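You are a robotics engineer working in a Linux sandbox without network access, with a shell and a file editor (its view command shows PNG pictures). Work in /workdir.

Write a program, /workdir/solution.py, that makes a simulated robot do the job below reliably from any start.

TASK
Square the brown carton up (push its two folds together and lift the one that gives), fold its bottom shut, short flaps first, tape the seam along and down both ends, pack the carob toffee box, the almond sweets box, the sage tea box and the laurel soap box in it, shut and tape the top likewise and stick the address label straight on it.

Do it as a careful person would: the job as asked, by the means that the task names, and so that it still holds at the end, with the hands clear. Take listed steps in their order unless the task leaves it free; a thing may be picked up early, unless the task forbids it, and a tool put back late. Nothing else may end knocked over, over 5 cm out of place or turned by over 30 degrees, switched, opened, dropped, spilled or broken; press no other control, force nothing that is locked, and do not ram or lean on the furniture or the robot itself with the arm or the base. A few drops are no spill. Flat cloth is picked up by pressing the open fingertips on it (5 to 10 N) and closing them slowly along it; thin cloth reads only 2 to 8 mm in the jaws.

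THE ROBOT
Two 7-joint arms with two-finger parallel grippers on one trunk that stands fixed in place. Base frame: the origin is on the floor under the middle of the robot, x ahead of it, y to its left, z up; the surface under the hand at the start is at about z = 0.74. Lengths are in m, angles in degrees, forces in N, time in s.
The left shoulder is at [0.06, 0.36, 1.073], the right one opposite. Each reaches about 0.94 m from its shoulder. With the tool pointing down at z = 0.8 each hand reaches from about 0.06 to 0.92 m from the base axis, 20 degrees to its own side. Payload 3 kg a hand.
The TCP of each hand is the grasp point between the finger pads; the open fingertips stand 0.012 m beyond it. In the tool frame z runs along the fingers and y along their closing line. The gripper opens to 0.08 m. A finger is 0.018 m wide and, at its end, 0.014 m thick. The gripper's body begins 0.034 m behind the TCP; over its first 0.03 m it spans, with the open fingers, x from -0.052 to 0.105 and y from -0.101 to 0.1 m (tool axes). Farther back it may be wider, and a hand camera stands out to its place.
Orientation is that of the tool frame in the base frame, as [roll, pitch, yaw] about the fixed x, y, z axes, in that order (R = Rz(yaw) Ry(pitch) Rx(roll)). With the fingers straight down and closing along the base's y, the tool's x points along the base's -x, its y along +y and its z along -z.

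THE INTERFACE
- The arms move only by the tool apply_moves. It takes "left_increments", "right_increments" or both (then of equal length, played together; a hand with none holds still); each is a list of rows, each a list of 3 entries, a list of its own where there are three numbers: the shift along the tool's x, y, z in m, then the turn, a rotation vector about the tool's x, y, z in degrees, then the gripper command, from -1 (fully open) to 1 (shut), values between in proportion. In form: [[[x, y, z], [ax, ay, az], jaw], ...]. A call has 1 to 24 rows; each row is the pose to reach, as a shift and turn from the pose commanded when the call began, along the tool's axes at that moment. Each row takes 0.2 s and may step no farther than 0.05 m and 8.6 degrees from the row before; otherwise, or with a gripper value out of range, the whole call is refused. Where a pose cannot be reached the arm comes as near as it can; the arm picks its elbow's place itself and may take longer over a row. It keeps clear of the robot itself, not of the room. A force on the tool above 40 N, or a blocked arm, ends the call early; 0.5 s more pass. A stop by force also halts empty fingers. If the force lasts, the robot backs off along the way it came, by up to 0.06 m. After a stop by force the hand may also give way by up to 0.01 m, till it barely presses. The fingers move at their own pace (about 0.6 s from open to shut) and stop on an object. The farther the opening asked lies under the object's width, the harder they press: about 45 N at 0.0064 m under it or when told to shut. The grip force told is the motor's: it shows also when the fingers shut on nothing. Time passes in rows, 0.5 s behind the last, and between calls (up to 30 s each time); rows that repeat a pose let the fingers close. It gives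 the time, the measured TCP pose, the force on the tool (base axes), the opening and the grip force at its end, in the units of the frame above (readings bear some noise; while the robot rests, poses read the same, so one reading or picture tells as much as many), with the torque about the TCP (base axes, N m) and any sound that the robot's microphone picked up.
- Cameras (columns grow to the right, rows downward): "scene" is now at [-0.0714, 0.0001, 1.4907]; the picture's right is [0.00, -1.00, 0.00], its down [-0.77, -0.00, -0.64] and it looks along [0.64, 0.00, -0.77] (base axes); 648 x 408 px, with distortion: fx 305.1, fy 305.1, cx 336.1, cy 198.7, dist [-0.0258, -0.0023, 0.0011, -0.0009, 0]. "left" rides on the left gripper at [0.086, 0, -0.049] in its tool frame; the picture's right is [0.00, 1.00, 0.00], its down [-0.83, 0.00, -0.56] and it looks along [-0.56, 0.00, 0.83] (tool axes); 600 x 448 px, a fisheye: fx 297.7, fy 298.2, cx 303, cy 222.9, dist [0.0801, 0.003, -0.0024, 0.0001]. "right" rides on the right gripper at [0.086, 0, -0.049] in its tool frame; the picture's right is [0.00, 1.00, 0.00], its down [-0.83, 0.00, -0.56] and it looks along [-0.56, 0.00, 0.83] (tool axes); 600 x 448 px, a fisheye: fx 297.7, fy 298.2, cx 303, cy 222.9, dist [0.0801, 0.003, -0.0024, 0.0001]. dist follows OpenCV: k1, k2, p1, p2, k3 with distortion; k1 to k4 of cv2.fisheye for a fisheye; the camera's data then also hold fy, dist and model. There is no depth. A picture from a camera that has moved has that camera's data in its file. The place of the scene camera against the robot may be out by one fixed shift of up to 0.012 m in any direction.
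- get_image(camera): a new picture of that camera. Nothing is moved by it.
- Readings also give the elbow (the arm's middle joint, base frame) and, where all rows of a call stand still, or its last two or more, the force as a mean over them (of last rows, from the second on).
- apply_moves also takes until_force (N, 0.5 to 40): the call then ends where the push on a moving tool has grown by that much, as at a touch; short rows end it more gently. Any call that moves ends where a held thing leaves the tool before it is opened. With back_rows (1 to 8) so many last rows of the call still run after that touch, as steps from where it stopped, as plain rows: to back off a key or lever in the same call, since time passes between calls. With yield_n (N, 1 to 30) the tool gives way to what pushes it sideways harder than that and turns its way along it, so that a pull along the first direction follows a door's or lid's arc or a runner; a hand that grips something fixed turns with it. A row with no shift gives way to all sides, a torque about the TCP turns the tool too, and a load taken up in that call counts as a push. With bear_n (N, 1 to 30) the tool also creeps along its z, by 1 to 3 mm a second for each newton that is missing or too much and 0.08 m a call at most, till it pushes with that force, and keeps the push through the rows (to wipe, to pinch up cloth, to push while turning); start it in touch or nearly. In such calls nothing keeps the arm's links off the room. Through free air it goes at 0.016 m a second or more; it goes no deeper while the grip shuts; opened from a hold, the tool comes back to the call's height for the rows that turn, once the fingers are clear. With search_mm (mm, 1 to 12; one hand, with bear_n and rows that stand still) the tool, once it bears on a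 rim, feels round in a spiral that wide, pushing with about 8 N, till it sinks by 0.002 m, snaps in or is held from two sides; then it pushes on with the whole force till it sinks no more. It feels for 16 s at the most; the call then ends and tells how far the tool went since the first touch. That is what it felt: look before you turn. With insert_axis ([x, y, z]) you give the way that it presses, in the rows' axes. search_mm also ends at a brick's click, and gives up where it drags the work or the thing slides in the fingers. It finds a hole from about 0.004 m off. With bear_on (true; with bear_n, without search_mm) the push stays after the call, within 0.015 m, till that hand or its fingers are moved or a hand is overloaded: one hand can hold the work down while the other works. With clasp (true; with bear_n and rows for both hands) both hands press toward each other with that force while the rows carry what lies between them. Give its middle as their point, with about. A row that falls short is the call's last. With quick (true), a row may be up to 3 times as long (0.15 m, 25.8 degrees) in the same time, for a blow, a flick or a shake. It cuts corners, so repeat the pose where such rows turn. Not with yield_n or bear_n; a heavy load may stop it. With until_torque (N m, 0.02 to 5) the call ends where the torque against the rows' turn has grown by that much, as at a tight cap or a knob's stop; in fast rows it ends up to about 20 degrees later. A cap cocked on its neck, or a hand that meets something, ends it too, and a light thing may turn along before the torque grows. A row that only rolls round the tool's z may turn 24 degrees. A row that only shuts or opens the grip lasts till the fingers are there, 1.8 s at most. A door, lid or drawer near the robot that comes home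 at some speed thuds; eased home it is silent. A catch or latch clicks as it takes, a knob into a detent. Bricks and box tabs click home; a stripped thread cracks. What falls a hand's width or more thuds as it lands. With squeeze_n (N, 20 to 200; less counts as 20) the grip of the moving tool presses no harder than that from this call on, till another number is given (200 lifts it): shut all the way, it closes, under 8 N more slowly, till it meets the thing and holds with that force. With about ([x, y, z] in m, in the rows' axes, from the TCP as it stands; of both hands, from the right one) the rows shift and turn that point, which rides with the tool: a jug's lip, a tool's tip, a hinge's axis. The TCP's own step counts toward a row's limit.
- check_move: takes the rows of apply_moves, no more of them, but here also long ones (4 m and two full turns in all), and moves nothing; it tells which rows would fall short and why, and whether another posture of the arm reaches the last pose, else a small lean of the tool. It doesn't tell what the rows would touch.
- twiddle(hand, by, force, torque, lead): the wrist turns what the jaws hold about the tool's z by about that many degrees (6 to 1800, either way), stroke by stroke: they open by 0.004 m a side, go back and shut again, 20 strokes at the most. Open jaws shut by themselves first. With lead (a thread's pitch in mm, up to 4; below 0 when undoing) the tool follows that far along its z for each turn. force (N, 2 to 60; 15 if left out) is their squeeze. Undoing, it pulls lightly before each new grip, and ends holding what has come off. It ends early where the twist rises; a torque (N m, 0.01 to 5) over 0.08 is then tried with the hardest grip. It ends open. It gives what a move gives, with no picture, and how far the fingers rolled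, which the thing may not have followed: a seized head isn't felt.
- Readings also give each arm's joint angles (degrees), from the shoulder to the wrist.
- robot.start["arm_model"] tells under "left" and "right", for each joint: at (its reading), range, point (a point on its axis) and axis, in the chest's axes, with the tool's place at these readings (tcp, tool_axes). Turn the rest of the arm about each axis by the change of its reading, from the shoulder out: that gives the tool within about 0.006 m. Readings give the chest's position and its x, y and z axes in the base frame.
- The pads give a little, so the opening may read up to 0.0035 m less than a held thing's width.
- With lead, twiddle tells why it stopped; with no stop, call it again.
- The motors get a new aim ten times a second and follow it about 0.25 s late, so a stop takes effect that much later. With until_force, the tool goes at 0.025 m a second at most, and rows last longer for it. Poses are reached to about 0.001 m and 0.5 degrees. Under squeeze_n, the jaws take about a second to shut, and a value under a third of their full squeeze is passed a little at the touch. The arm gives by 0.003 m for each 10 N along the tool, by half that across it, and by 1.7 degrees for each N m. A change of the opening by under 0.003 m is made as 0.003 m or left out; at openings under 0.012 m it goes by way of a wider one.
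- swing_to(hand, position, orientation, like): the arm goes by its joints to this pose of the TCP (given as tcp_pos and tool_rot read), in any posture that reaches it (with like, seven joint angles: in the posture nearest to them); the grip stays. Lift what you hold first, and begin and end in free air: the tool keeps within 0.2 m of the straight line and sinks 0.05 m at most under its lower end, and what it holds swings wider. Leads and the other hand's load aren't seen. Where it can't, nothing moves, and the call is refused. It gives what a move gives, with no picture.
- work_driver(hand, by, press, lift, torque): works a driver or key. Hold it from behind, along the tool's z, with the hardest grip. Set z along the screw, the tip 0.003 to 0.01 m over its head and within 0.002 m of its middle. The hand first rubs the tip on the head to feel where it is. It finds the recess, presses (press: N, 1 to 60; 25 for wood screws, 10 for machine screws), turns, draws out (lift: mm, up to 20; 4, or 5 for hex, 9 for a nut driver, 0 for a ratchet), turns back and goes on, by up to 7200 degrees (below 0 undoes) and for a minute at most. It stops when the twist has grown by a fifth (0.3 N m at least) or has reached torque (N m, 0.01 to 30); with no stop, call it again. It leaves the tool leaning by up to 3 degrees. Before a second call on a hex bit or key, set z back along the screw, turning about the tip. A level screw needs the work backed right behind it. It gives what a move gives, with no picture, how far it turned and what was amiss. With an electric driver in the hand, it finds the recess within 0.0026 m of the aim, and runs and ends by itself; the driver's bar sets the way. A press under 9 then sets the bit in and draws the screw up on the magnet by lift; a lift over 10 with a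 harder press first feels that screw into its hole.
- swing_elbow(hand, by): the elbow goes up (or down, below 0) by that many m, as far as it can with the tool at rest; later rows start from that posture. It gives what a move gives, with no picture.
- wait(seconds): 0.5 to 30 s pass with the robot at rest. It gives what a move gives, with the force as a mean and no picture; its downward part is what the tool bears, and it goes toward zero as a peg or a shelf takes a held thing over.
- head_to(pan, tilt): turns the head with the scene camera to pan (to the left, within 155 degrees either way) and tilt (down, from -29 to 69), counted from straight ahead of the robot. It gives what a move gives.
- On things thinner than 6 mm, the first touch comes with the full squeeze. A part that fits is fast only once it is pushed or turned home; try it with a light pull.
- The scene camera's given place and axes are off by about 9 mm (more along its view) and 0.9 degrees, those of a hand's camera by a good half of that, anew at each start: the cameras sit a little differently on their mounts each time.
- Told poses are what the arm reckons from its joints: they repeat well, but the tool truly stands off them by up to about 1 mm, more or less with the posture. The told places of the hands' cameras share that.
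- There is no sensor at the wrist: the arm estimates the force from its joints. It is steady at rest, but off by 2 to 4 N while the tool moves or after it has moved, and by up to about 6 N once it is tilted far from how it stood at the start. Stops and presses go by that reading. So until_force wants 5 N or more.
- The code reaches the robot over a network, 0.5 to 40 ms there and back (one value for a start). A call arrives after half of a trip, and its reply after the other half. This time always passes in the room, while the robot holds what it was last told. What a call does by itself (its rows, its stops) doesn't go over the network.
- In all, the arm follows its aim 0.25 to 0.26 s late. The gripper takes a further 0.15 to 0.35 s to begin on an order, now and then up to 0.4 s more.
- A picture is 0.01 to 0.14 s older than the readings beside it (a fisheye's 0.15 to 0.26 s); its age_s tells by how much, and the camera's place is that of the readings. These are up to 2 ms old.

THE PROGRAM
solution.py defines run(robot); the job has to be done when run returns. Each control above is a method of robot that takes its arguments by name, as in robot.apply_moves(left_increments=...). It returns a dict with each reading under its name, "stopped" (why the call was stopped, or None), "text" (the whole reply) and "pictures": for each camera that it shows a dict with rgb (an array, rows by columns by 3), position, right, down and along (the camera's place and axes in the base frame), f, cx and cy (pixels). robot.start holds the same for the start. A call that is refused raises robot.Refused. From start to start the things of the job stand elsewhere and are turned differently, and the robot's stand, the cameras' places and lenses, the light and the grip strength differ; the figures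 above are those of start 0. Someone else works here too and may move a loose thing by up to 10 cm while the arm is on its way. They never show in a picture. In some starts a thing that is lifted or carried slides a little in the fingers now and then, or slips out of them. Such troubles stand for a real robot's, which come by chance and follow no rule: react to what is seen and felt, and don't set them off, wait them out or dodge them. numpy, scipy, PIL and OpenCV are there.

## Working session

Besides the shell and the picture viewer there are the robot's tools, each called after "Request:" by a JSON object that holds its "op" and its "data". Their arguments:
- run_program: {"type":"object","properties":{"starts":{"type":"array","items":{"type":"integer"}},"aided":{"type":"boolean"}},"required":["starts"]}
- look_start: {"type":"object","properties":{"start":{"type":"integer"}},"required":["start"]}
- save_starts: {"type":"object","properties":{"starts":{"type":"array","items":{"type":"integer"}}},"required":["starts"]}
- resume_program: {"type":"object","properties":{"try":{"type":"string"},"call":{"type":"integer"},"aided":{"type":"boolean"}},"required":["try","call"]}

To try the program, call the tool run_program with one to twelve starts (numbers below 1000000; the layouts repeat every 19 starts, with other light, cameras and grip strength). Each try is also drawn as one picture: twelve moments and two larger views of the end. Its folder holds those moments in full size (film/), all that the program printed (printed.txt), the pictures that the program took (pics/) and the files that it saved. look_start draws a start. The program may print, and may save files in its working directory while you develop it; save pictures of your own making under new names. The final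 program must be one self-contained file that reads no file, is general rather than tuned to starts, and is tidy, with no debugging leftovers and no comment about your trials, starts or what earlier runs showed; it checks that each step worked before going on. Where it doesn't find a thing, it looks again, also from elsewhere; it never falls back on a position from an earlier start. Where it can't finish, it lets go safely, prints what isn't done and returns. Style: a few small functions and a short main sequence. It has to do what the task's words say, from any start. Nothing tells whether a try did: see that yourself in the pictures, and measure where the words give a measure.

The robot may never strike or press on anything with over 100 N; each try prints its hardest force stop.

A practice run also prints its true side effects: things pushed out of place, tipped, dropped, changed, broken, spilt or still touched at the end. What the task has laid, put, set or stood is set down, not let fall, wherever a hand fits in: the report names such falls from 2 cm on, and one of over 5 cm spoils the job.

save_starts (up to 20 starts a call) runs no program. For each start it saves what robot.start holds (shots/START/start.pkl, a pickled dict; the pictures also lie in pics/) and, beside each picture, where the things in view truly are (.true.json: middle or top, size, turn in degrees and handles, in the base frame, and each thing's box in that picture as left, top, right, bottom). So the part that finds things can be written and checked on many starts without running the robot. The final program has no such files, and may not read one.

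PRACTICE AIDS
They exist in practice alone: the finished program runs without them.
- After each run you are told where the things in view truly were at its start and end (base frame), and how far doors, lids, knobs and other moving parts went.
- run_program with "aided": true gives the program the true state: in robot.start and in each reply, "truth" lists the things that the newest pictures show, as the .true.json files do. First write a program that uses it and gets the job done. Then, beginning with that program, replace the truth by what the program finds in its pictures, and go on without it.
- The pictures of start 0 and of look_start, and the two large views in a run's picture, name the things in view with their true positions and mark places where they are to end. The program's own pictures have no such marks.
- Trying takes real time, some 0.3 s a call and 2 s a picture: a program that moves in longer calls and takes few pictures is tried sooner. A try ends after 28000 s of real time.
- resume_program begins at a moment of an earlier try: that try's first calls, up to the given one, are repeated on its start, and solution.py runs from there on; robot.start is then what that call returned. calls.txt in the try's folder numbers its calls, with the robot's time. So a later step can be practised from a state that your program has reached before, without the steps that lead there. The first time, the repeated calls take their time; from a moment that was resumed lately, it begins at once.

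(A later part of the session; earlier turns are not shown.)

View /workdir/tmp/a.jpg

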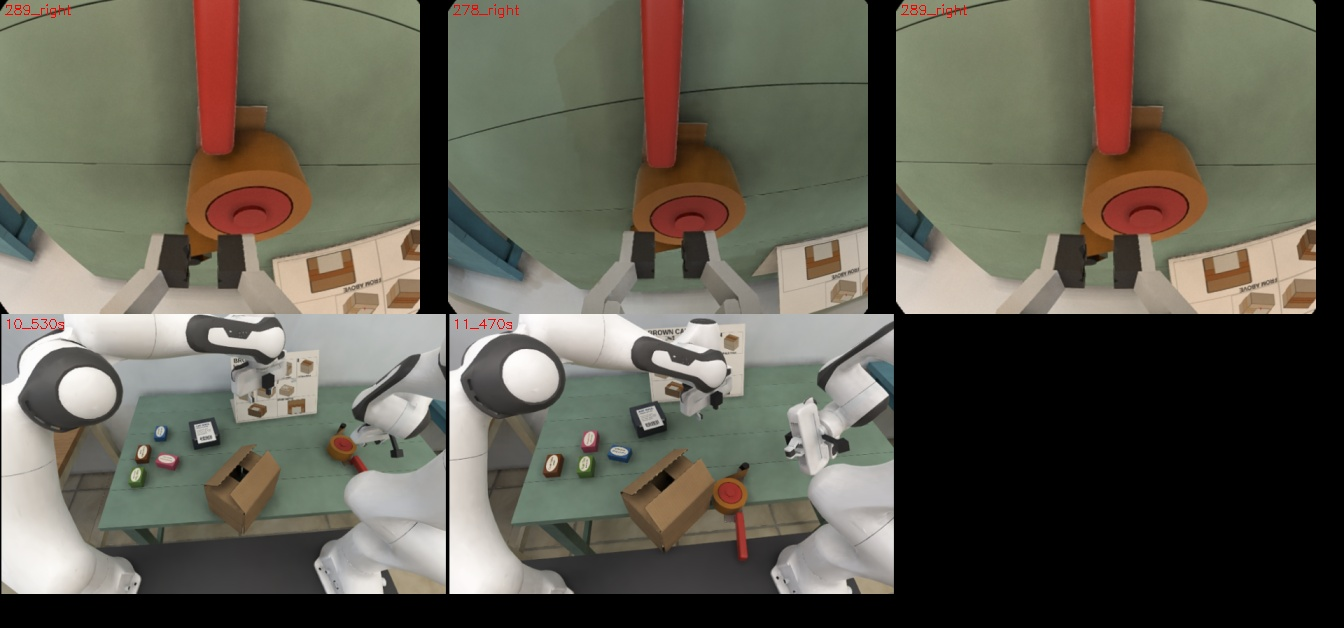

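```bash
cd /workdir && ls && wc -l src/*.py && cat mk.sh lg.sh tmp/ed.py
```

```text
__pycache__
exp
last.sh
lg.sh
mk.sh
pics
pics.sh
runs
shots
solution.py
src
start0
tmp
  141 src/arms.py
  145 src/camera.py
   55 src/dev.py
   57 src/devrun.py
  220 src/job.py
  219 src/layout.py
   87 src/motion.py
  136 src/reach.py
  112 src/scene.py
  125 src/sight.py
  236 src/strokes.py
 1533 total
#!/bin/bash
# mk.sh [stop step] [state.pkl] -> dev solution.py
cd /workdir; cat src/{motion,reach,arms,strokes,camera,sight,layout,scene,job,dev,devrun}.py > solution.py
python3 - "$@" >> solution.py <<'PY'
import sys,base64,pickle
a=sys.argv[1:]; print('STOP =',(int(a[0]) or None) if a else None)
print('RESUME =',repr(base64.b64encode(open(a[1],'rb').read()).decode()) if len(a)>1 else None)
if len(a)>1: print('call',pickle.load(open(a[1],'rb'))['call'],file=sys.stderr)
PY
[ -n "$EXTRA" ] && cat $EXTRA >> solution.py
python3 -m py_compile solution.py && python3 -m pyflakes solution.py 2>/dev/null | head
#!/bin/bash
# lg.sh start [grep-v pattern] : log of the latest run of a start
cd /workdir; d=$(ls -d runs/*_start$1 | tail -1); sed -E "s/ [bflr][bt]-?0\.[0-9]//g; s/ (bw|rw)[0-9.]+//g; s/ apply//; s/0\.([0-9]{3})/.\1/g" $d/log.txt | grep -vE '^#[0-9]+ (pic|[0-9]+s (wait|head_))'
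def sub(f,a,b):
    f='/workdir/src/'+f+'.py'; s=open(f).read(); assert a in s,(f,a); open(f,'w').write(s.replace(a,b))
def between(f,a,b,new):
    f='/workdir/src/'+f+'.py'; s=open(f).read(); i=s.index(a); j=s.index(b,i) if b else len(s); open(f,'w').write(s[:i]+new+s[j:])
```

```bash
cd /workdir && cat src/job.py
```

```text
CARRY = 0.97
BOTTOM_UP, TOP_UP = partial(standing, ON_FLAPS, 0), partial(standing, ON_BOTTOM, 90)
UPRIGHT, SPLAYED, HALF_SHUT, FOLDED, SHUT = (0, 0, 0, 0), (-48, 0, -48, 0), (-46, 55, -46, 55), (44, 86, 44, 86), (90, 90, 90, 90)


def check(worked, trouble):
    if not worked:
        raise Failed(trouble)


def insist(step, scene, *given):
    """Makes a step, and makes it again after a mishap."""
    for tries_left in (2, 1, 0):
        try:
            return step(scene, *given)
        except Failed as trouble:
            check(tries_left, str(trouble))
            print(f"{trouble}; trying again")
            scene.arms.back_off()


def free_box(scene, name):
    """Slides a box away from whatever leaves the hand no room to take it."""
    arms = scene.arms
    for _ in range(3):
        if grip_room(blocks_without(arms, name), scene.places[name]) > 0.008:
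            return
        shift, yaws = choose_nudge(arms, scene.table, name, scene.places[name])
        ways = [(hand, yaw) for hand in HANDS for yaw in yaws]
        hand, yaw = ways[scene.at_thing(name, lambda: [nudging(hand, scene.places[name], shift, yaw) for hand, yaw in ways])]
        arms.play(nudging(hand, scene.places[name], shift, yaw))
        arms.settle()
        scene.find(name, scene.view(hand))


def take_box(scene, name, goal):
    """Picks a box up, if possible so that the hand can go straight on to a goal; tells which hand has it."""
    def picking(hand, k):
        grip = box_grips(scene.places[name])[k]
        return grasping(hand, grip, 0.078) + lifting(hand, grip, CARRY)

    arms = scene.arms
    free_box(scene, name)
    ways = [(hand, k, lowering(hand, goal, CARRY)) for hand in HANDS for k in (0, 1)]
    direct = [(hand, k, rest) for hand, k, rest in ways if arms.plan(picking(hand, k) + rest, [name, "carton"])[0] > 0]
    ways = direct or [(hand, k, []) for hand, k, rest in ways if arms.plan(rest, [name, "carton"])[0] > 0]
    check(ways, f"no hand can bring the {name} to its place")
    hand, k, _ = ways[scene.at_thing(name, lambda: [picking(hand, k) + rest for hand, k, rest in ways])]
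    arms.play(picking(hand, k), squeeze_n=20)
    check(abs(arms.width(hand) - BOXES[name][1]) < 0.006, f"the {name} is not in the hand")
    del arms.blocks[name]
    return hand


def park_box(scene, name, needed):
    arms = scene.arms
    spots = parking_spots(arms, scene.table, name, needed, scene.bench)
    spot = next((B for B in spots[:30] if arms.plan(lowering("left", box_grips(B)[1], CARRY), [name])[0] > 0), None)
    check(spot is not None, f"there is no room for the {name}")
    goal = box_grips(spot)[1]
    hand = take_box(scene, name, goal)
    arms.ready(lowering(hand, goal, CARRY))
    arms.play(lowering(hand, goal, CARRY) + releasing(hand, goal, 0.078, 0.89))
    arms.settle()
    scene.places[name] = spot
    scene.find(name, scene.view(hand))


def clear_boxes(scene, route):
    needed = needed_room(route, scene.bench)
    for name in sorted(BOXES, key=lambda name: -grip_room(blocks_without(scene.arms, name), scene.places[name])):
        if clearance(needed, scene.arms.blocks[name]) < 0.015:
            insist(park_box, scene, name, needed)


def lay_out(scene):
    """Makes room, and drags the flat carton to where both hands can work on it."""
    arms = scene.arms
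    scene.bench = choose_bench(arms, scene.table, scene.places)
    goal = choose_opening(arms, scene.table, scene.carton, scene.bench)
    route = [scene.carton]
    for _ in range(7):
        if not close(scene.carton, route[0], 0.03, 10) or len(route) == 1:
            route = [scene.carton] if close(scene.carton, goal, 0.012, 4) else choose_route(arms, scene.table, scene.carton, goal)
            clear_boxes(scene, route)
        if len(route) == 1:
            return
        route = route[1:]
        arms.play(scene.at_carton(lambda: drags(scene.carton, route[0])))
        arms.settle()
        scene.expect(route[0], lying, 2)
        scene.look()
    raise Failed("the carton does not follow the hands")


def square_up(scene):
    for _ in range(5):
        if scene.angles[0] > 63:
            return
        flat = scene.angles[0] < 15
        scene.arms.play(scene.at_carton(lambda: [opening(scene.carton) if flat else overbending(scene.carton, scene.angles[0])]))
        scene.arms.settle()
        scene.expect(scene.carton, lying, 24 if flat else 76)
        scene.look([2], [24], [50])
    raise Failed("the carton does not stay square")


def rim(scene):
    return at_level(scene.carton, BOTTOM_RIM if scene.shape is BOTTOM_UP else TOP_RIM)


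def work(scene, courses, shape, angles, F=None, **given):
    """Goes through one of some courses on the carton and sees that it leaves the carton as it should."""
    scene.arms.play(scene.at_carton(courses), **given)
    scene.arms.settle()
    scene.expect(scene.carton if F is None else F, shape, *angles)
    scene.look()


def bring_to_bench(scene):
    for _ in range(3):
        if close(scene.carton, scene.bench, 0.012, 4):
            return
        work(scene, lambda: [both(carrying, rim(scene), at_level(scene.bench, rim(scene)[2, 3]))], scene.shape, scene.angles, scene.bench, squeeze_n=20)
    raise Failed("the carton does not follow the hands")


def stand_up(scene):
    work(scene, lambda: [standing_up(scene.carton, scene.angles[0])], BOTTOM_UP, (90, *UPRIGHT))
    bring_to_bench(scene)


def turn_over(scene):
    work(scene, lambda: tipping(scene.carton, 0), on_end, ())
    work(scene, lambda: tipping(scene.carton, 1), TOP_UP, (90, *UPRIGHT))
    bring_to_bench(scene)


def splay(scene):
    work(scene, lambda: [both(splaying, rim(scene))], scene.shape, (90, *SPLAYED))


def fold_flaps(scene):
    dip = 0.014 if scene.shape is BOTTOM_UP else 0.011
    if scene.shape is BOTTOM_UP:
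        work(scene, lambda: [both(creasing, rim(scene))], scene.shape, (90, -46, 30, -46, 30))
    work(scene, lambda: [both(short_folding, rim(scene), dip)], scene.shape, (90, *HALF_SHUT))
    work(scene, lambda: [long_folding(rim(scene))], scene.shape, (90, *FOLDED))


def take_gun(scene):
    def course():
        grip = scene.places["tape gun"] @ GRIP
        return grasping("right", grip, 0.045) + lifting("right", grip, 1.05)

    arms = scene.arms
    scene.at_thing("tape gun", lambda: [course()])
    arms.play(course(), squeeze_n=200)
    check(arms.width("right") > 0.018, "the tape gun is not in the hand")
    arms.links["right"].load = gun_balls()
    del arms.blocks["tape gun"]


def return_gun(scene):
    arms, grip = scene.arms, hovering(scene.places["tape gun"] @ GRIP, 0.001)
    arms.ready(lowering("right", grip, CARRY))
    arms.play(lowering("right", grip, CARRY) + releasing("right", grip, 0.05, 0.89))
    arms.links["right"].load = HAND_BALLS
    arms.settle()
    scene.find("tape gun", scene.view("right"))


def tape(scene):
    arms = scene.arms
    insist(take_gun, scene)
    scene.at_carton(lambda: [sum(taping(rim(scene)).values(), [])])
    for stage, steps in taping(rim(scene)).items():
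        arms.play(steps)
    scene.expect(scene.carton, scene.shape, 90, *SHUT)
    return_gun(scene)
    scene.look()


def pack_box(scene, name, end, under):
    def goal():
        return at_level(scene.carton, max(0.8, TABLE + 0.01 + under + BOXES[name][2])) @ pose([end * 0.042, 0, 0], aim(-Z, -end * X))

    hand = take_box(scene, name, goal())
    scene.arms.play(scene.at_carton(lambda: [lowering(hand, goal(), CARRY) + releasing(hand, goal(), 0.062, CARRY)]))


def pack(scene):
    stacks = {1: 0, -1: 0}
    for name, end in zip(BOXES, (1, -1, -1, 1)):
        insist(pack_box, scene, name, end, stacks[end])
        stacks[end] += BOXES[name][2]


def stick_label(scene):
    def sticking_courses(hand, side):
        frames = [rim(scene) @ level(0, n, 0.002, yaw) for n in (0.036, -0.036) for yaw in (0, 180)]
        return [sticking(hand, F, side) for F in frames]

    arms = scene.arms
    ways = [(hand, side) for hand in HANDS for side in (1, -1)]
    ways = [(hand, side) for hand, side in ways if any(arms.plan(steps, ["carton"])[0] > 0 for steps in sticking_courses(hand, side))]
    hand, side = ways[scene.at_thing("label", lambda: [peeling(hand, scene.places["label"], side) for hand, side in ways])]
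    arms.play(peeling(hand, scene.places["label"], side), squeeze_n=20)
    arms.play(scene.at_carton(lambda: sticking_courses(hand, side)))


def look_around(scene):
    scene.survey()
    scene.calibrate()
    scene.survey()


STEPS = [look_around, lay_out, square_up, stand_up, splay, fold_flaps, tape, turn_over, splay, pack, fold_flaps, tape, stick_label]
```

```bash
cd /workdir && cat src/strokes.py
```

```text
FAST, BRISK, EASY, SLOW, CREEP = 0.04, 0.025, 0.015, 0.008, 0.004


def way(hand, pace, *poses, jaw=None):
    """Steps of one hand; the pace is in m a row."""
    return [{hand: T, "pace": pace, "jaws": {} if jaw is None else {hand: jaw}} for T in poses]


def both(stroke, *given):
    """Steps of a stroke that the two hands make together."""
    return joined(*(stroke(hand, *given) for hand in HANDS))


def joined(one, other):
    return [{**a, **b, "jaws": {**a["jaws"], **b["jaws"]}} for a, b in zip(one, other)]


def leaning(C, point, out, tilt, edge=0):
    """Fingertips at a point of a frame, the wrist leaning toward the camera's side."""
    R = aim(-Z * np.cos(np.radians(tilt)) - out * np.sin(np.radians(tilt)), out)
    return C @ tool_at(point, R, (edge, 0, TIP))


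def hovering(T, high):
    return shifted(T, high * Z)


def grasping(hand, T, jaw):
    return way(hand, FAST, hovering(T, 0.09), jaw=jaw) + way(hand, EASY, hovering(T, 0.05)) + way(hand, 0.007, T) + way(hand, 0.007, T, jaw=0)


def box_grips(B):
    return [B @ pose(0.001 * Z, aim(-Z, sign * X)) for sign in (1, -1)]


def nudging(hand, B, shift, yaw):
    """Fingertips press on a box and slide it."""
    held = tool_at(B[:3, 3] - 0.002 * Z, aim(-Z, turn(Z, yaw)[:, 0]))
    return (way(hand, FAST, hovering(held, 0.09), jaw=0.012) + way(hand, EASY, hovering(held, 0.02)) + way(hand, CREEP, held)
            + way(hand, SLOW, shifted(held, shift)) + way(hand, EASY, shifted(held, shift + 0.09 * Z)))


def lifting(hand, T, height):
    return way(hand, 0.01, hovering(T, 0.04)) + way(hand, BRISK, hovering(T, height - T[2, 3]))


def lowering(hand, T, height):
    return way(hand, BRISK, hovering(T, height - T[2, 3]), hovering(T, 0.06)) + way(hand, SLOW, hovering(T, 0.01)) + way(hand, CREEP, T)


def releasing(hand, T, jaw, height):
    return way(hand, EASY, T, jaw=jaw) + way(hand, 0.012, hovering(T, 0.05)) + way(hand, BRISK, hovering(T, height - T[2, 3]))


def dragging(hand, F, G, askew=0):
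    """Fingertips press on the flat carton and take it from one pose to another."""
    middle = placed(F, 0.075 * X)
    across = level(*middle, askew - 90 - bearing((np.linalg.inv(F) @ G)[:, 0]) / 2)
    held = leaning(across, [SIDE[hand] * 0.08, 0, 0.007], SIDE[hand] * X, 5)
    track = [T @ np.linalg.inv(F) @ held for T in leg(F, G, 4)]
    return (way(hand, FAST, hovering(held, 0.14), jaw=0.03) + way(hand, BRISK, hovering(held, 0.04)) + way(hand, CREEP, held)
            + way(hand, 0.012, *track) + way(hand, EASY, hovering(track[-1], 0.03)) + way(hand, FAST, hovering(track[-1], 0.14)))


def backing(F, tilt, back=0.0, height=0.0):
    """The left fingers stand behind the fold that stays on the table."""
    return leaning(F, [-0.102 - back, 0, height + 0.0005 + 0.018 * np.sin(np.radians(tilt))], -X, tilt, -FINGER)


def free_fold(angle, push, height):
    return np.array([0.102 + 0.15 * np.cos(np.radians(angle)) - push, 0, height + 0.15 * np.sin(np.radians(angle))])


def opening(F):
    """The hands push the two folds together, and the right one takes its fold up."""
    def step(pace, angle, push, tilt, back=0.0, height=0.0):
        right = leaning(F, free_fold(angle, push, height - 0.003), -X, np.interp(angle, [10, 40], [7, 0]), FINGER)
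        return joined(way("left", pace, backing(F, tilt, back, height), jaw=0.04), way("right", pace, right, jaw=0.04))
    rise = [(2, 0, 5), (2, 0.016, 5), (5, 0.021, 5), (8, 0.021, 5), (12, 0.018, 5), (17, 0.013, 5), (25, 0.009, 5), (35, 0.006, 8),
            (50, 0.004, 20), (65, 0.002, 23), (78, 0.002, 23), (60, -0.008, 23), (45, -0.02, 23)]
    return (step(FAST, 2, -0.015, 5, 0.015, 0.12) + step(BRISK, 2, -0.015, 5, 0.015, 0.04) + step(SLOW, 2, -0.015, 5, 0.015)
            + sum((step(0.006, *given) for given in rise), []) + way("right", BRISK, leaning(F, free_fold(45, -0.04, 0.1), -X, 0)))


def straddling(F, angle, push, press, tilt=15, width=0.04):
    """The right fingers astride the free fold: the outer one pushes it, the inner one holds it down."""
    t, k = np.radians([angle, tilt])
    edge = 0.002 * np.sin(t) if angle < 90 else 0.004 / np.tan(t / 2) - 0.002
    across = width / np.cos(k) if angle < 90 - tilt else width * np.sin(t + k) / np.sin(t)
    R = aim([-np.sin(k), 0, -np.cos(k)], -Y)
    return F @ tool_at(free_fold(angle, push + across - edge, 0.008 - press), R, (0, width / 2, TIP))


def overbending(F, angle):
    """Bends the carton's creases well past square, so that it rests about square."""
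    first = straddling(F, angle, -0.015, -0.002)
    arc = [(angle, 0.002, 0, 0), (65, 0.004, 0, 0), (78, 0.004, 0.002, 0), (85, 0.004, 0.005, 0.004), (92, 0.003, 0.006, 0.016), (98, 0.002, 0.006, 0.04)]
    arc = arc[:1] + [given for given in arc[1:] if given[0] > angle]
    last = straddling(F, 79, 0, 0.001)
    return (joined(way("left", FAST, backing(F, 23, 0.01, 0.1), jaw=0.04), way("right", FAST, hovering(first, 0.08), jaw=0.04))
            + joined(way("left", SLOW, backing(F, 23, 0.01), *(backing(F, 23, given[3]) for given in arc)),
                     way("right", SLOW, first, *(straddling(F, *given[:3]) for given in arc)))
            + way("left", FAST, backing(F, 0, 0.11, 0.2)) + way("right", SLOW, *(straddling(F, a, 0, 0.004) for a in (110, 122, 132)))
            + way("right", 0.007, *(straddling(F, a, 0, 0.003) for a in (120, 105, 90)), last, last @ pose(-0.02 * Z)) + way("right", FAST, last @ pose(-0.12 * Z)))


def rolling_over(hand, A, B, half, lean, tilt=35):
    """The hands clasp two walls and roll the carton a quarter turn about the line between them, which goes from one pose to another."""
    def clasp(F, lean, spare, lift):
        T = leaning(np.eye(4), [SIDE[hand] * (half + spare), 0, 0], SIDE[hand] * X, tilt, -FINGER)
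        return shifted(F, lift * Z) @ turned(T, np.zeros(3), X, lean)
    top = max(A[2, 3], B[2, 3]) + 0.045
    arc = [clasp(F, lean - 15 * k, -0.003, top - F[2, 3]) for k, F in enumerate([A] + leg(A, B, 6))]
    end = lean - 90
    return (way(hand, FAST, clasp(A, 0.7 * lean, 0.055, 0.17), clasp(A, lean, 0.045, 0.03), jaw=0.042) + way(hand, 0.01, clasp(A, lean, 0.025, 0))
            + way(hand, CREEP, clasp(A, lean, -0.003, 0)) + way(hand, EASY, *arc, clasp(B, end, -0.003, 0.015))
            + way(hand, CREEP, clasp(B, end, -0.003, 0)) + way(hand, 0.006, clasp(B, end, 0.02, 0.003)) + way(hand, FAST, clasp(B, 0.7 * end, 0.055, 0.17)))


def on_long_flap(hand, C, angle, inside, radius=0.056):
    """Fingertips on the inner or outer face of the hand's long flap, which stands at an angle from upright."""
    g, a, face = SIDE[hand], np.radians(angle), -0.002 if inside else 0.002
    point = [0, g * (WIDE - radius * np.sin(a) + face * np.cos(a)), radius * np.cos(a) + face * np.sin(a)]
    tilt = np.interp(angle, [-40, 40, 70], [10, 25, 40]) if hand == "right" else 10
    return leaning(C, point, g * Y, tilt, FINGER if inside or angle > 90 - tilt else -FINGER)


def splaying(hand, C):
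    """Bends the long flaps outward, out of the way."""
    arc = [on_long_flap(hand, C, a, True) for a in (18, 0, -25, -50, -75, -100)]
    return way(hand, FAST, hovering(arc[0], 0.07), jaw=0.012) + way(hand, EASY, *arc, hovering(arc[-1], 0.13))


def creasing(hand, C, jaw=0.07):
    """One finger starts a short flap off; the other stands against the flap's side edge, so that the tube cannot fold up."""
    g = SIDE[hand]
    R = turn(Z, 13) @ aim(-Z, g * X)
    tips = [(-0.02, 0.01, 0.12), (-0.02, 0.01, 0.051), (-0.004, 0.01, 0.051), (0, 0, 0.051), (0.01, 0, 0.051), (0.03, 0, 0.044), (0.045, 0, 0.026),
            (0.05, 0, 0.016), (0.04, 0.004, 0.05), (0.02, 0.006, 0.12)]
    poses = [C @ tool_at([g * (LONG - u), g * (0.004 + spare), h], R, (-FINGER, jaw / 2, TIP)) for u, spare, h in tips]
    return way(hand, FAST, poses[0], jaw=jaw) + way(hand, 0.012, *poses[1:])


def short_folding(hand, C, dip):
    g = SIDE[hand]
    tips = [(-0.02, 0.12, 0), (-0.02, 0.051, 0), (0.01, 0.051, 0), (0.03, 0.044, 2), (0.044, 0.026, 4), (0.052, 0.002, 5),
            (0.052, -dip, 5), (0.048, 0.1, 3)]
    poses = [leaning(C, [g * (LONG - u), 0, h], g * X, tilt, -FINGER) for u, h, tilt in tips]
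    return way(hand, FAST, poses[0], jaw=0.03) + way(hand, EASY, *poses[1:6]) + way(hand, 0.005, poses[6]) + way(hand, EASY, poses[7])


def long_folding(C):
    """The right hand brings its long flap over the short ones that the left holds down; then the left folds its own."""
    def sweep(hand):
        edge = [(WIDE + FLAP * np.sin(a), FLAP * np.cos(a) - 0.019) for a in np.radians([75, 60, 45, 30, 15])]
        rise = [leaning(C, [0, SIDE[hand] * n, h], SIDE[hand] * Y, 10, -FINGER) for n, h in edge]
        fold = [on_long_flap(hand, C, a, False, r) for a, r in ((10, 0.056), (40, 0.055), (70, 0.048), (96, 0.042))]
        return [hovering(rise[0], 0.11)] + rise + fold + [shifted(fold[-1], 0.11 * Z + 0.05 * SIDE[hand] * C[:3, 1])]
    right, left = sweep("right"), sweep("left")
    hold = [leaning(C, [0, n, h], -Y, 0) for n, h in ((-0.045, 0.12), (-0.045, 0.05), (-0.045, -0.006), (-0.057, 0.05))]
    return (way("right", FAST, right[0], jaw=0.012) + way("left", FAST, hold[0], jaw=0.08) + way("left", EASY, *hold[1:3]) + way("right", EASY, *right[1:9])
            + way("left", EASY, hold[3], left[0]) + way("right", EASY, right[9]) + way("left", EASY, *left[1:10], jaw=0.012)
            + joined(way("left", EASY, left[10]), way("right", EASY, right[10])))


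ROLLER = np.array([0.142, -0.049, 0])
GRIP = pose([-0.036, -0.017, 0.004], aim([np.sin(np.radians(6)), 0, -np.cos(np.radians(6))], -X))


def gunning(C, pace, *places):
    """Steps with the gun's roller at places (along the seam, above it, forward lean of the handle)."""
    spins = [turn(Y, lean) @ np.column_stack([-Z, -X, Y]) for _, _, lean in places]
    return way("right", pace, *(C @ pose([s, 0, h] - R @ ROLLER, R) @ GRIP for (s, h, _), R in zip(places, spins)))


def taping(C):
    """The stages of laying a strip up one end, along the seam and down the other end, while the left hand holds the carton."""
    hold = [leaning(C, place, -X, -15, -FINGER) for place in ((0.06, 0, 0.12), (0.06, 0, 0.02), (0.06, 0, -0.005), (0.08, -0.2, 0.05))]
    pin = [leaning(C, [-0.06, n, h], -X, 10) for n, h in ((-0.2, 0.1), (-0.08, 0.08), (0, 0.03), (0, 0.01), (0, -0.004), (0, 0.12))]
    return dict(
        near=way("left", EASY, *hold[:2], jaw=0.064) + way("left", 0.005, hold[2]) + gunning(C, EASY, (-0.16, 0.1, 0), (-0.135, -0.03, 0), (-0.125, -0.05, 0)),
        touch=gunning(C, CREEP, (-0.111, -0.05, 0)),
        up=gunning(C, 0.006, (-0.111, 0, 0), (-0.109, 0.007, 2), (-0.104, 0.011, 5), (-0.095, 0.01, 8), (-0.08, 0.009, 10)),
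        along=way("left", BRISK, hold[1], hold[3]) + gunning(C, 0.01, (0.085, 0.009, 10)),
        over=way("left", FAST, *pin[:2]) + way("left", EASY, *pin[2:4]) + way("left", CREEP, pin[4])
        + gunning(C, 0.006, (0.1, 0.009, 20), (0.106, 0.008, 35), (0.108, 0.005, 48), (0.107, -0.002, 55), (0.106, -0.01, 55)),
        down=gunning(C, 0.006, (0.106, -0.066, 55)),
        cut=gunning(C, CREEP, (0.108, -0.066, 47), (0.11, -0.066, 40)) + gunning(C, EASY, (0.14, -0.06, 38), (0.15, 0.1, 20)) + way("left", EASY, pin[5]))


def gun_balls():
    middles = [(-0.12, -0.017), (0.01, 0.009), (0.064, 0.009), (0.037, 0.036), (0.037, -0.018), (0.095, -0.02), (0.128, -0.036)]
    balls = np.array([[x, y, 0, 0.031] for x, y in middles])
    balls[:, :3] = (balls[:, :3] - GRIP[:3, 3]) @ GRIP[:3, :3]
    return np.vstack([HAND_BALLS, balls])


def pinching(hand, C, height=0.053):
    return leaning(C, [SIDE[hand] * LONG, SIDE[hand] * 0.05, height], SIDE[hand] * Y, 10)


def carrying(hand, C, goal):
    """The hands pinch the short flaps, which keeps the tube square, and slide it to a goal."""
    track = [pinching(hand, F) for F in leg(C, goal, int(np.ceil(max(1, gap(C, goal)[1] / 6))))]
    return (way(hand, FAST, pinching(hand, C, 0.13), jaw=0.04) + way(hand, EASY, pinching(hand, C)) + way(hand, EASY, pinching(hand, C), jaw=0)
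            + way(hand, 0.011, *track) + way(hand, EASY, track[-1], jaw=0.03) + way(hand, FAST, pinching(hand, goal, 0.13)))


def slanted(F, side, *places):
    """Poses of a hand that points down at half a right angle along a frame's x, its jaws one above the other."""
    return [F @ pose([s, 0, h], aim(X - Z, side * Y)) for s, h in places]


def peeling(hand, L, side):
    """Takes the label by the end that juts out from the feeder and draws it off."""
    poses = slanted(L, side, (-0.11, 0.1), (-0.08, 0.03), (-0.049, 0.0145), (-0.085, 0.06), (-0.105, 0.15))
    return way(hand, FAST, poses[0], jaw=0.05) + way(hand, EASY, poses[1]) + way(hand, 0.006, poses[2]) + way(hand, CREEP, *poses[2:4], jaw=0) + way(hand, SLOW, poses[4])


def dabbing(hand, F, *spots):
    """Fingertips press on spots along a frame's x."""
    def at(s, h):
        return leaning(F, [s, 0, h], X, 20, FINGER)
    dabs = sum((way(hand, EASY, at(s, 0.02)) + way(hand, CREEP, at(s, -0.002)) + way(hand, EASY, at(s, 0.02)) for s in spots), [])
    return way(hand, FAST, at(0.1, 0.14), jaw=0.03) + dabs + way(hand, BRISK, at(0.1, 0.14))


def sticking(hand, F, side):
    """One hand trails the label onto a frame, the other presses its far end down, then the rest of it."""
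    other, = set(HANDS) - {hand}
    poses = slanted(F, side, (-0.016, 0.16), (-0.016, 0.098), (-0.034, 0.069), (-0.046, 0.045), (-0.049, 0.03), (-0.078, 0.027), (-0.11, 0.06), (-0.17, 0.16))
    dabs = dabbing(other, F, 0.04, 0, -0.04)
    return (way(hand, EASY, *poses[:2]) + dabs[:1] + way(hand, SLOW, *poses[2:5]) + dabs[1:3] + way(hand, CREEP, poses[4], jaw=0.014)
            + way(hand, CREEP, poses[5]) + way(hand, BRISK, *poses[6:]) + dabs[3:])
```

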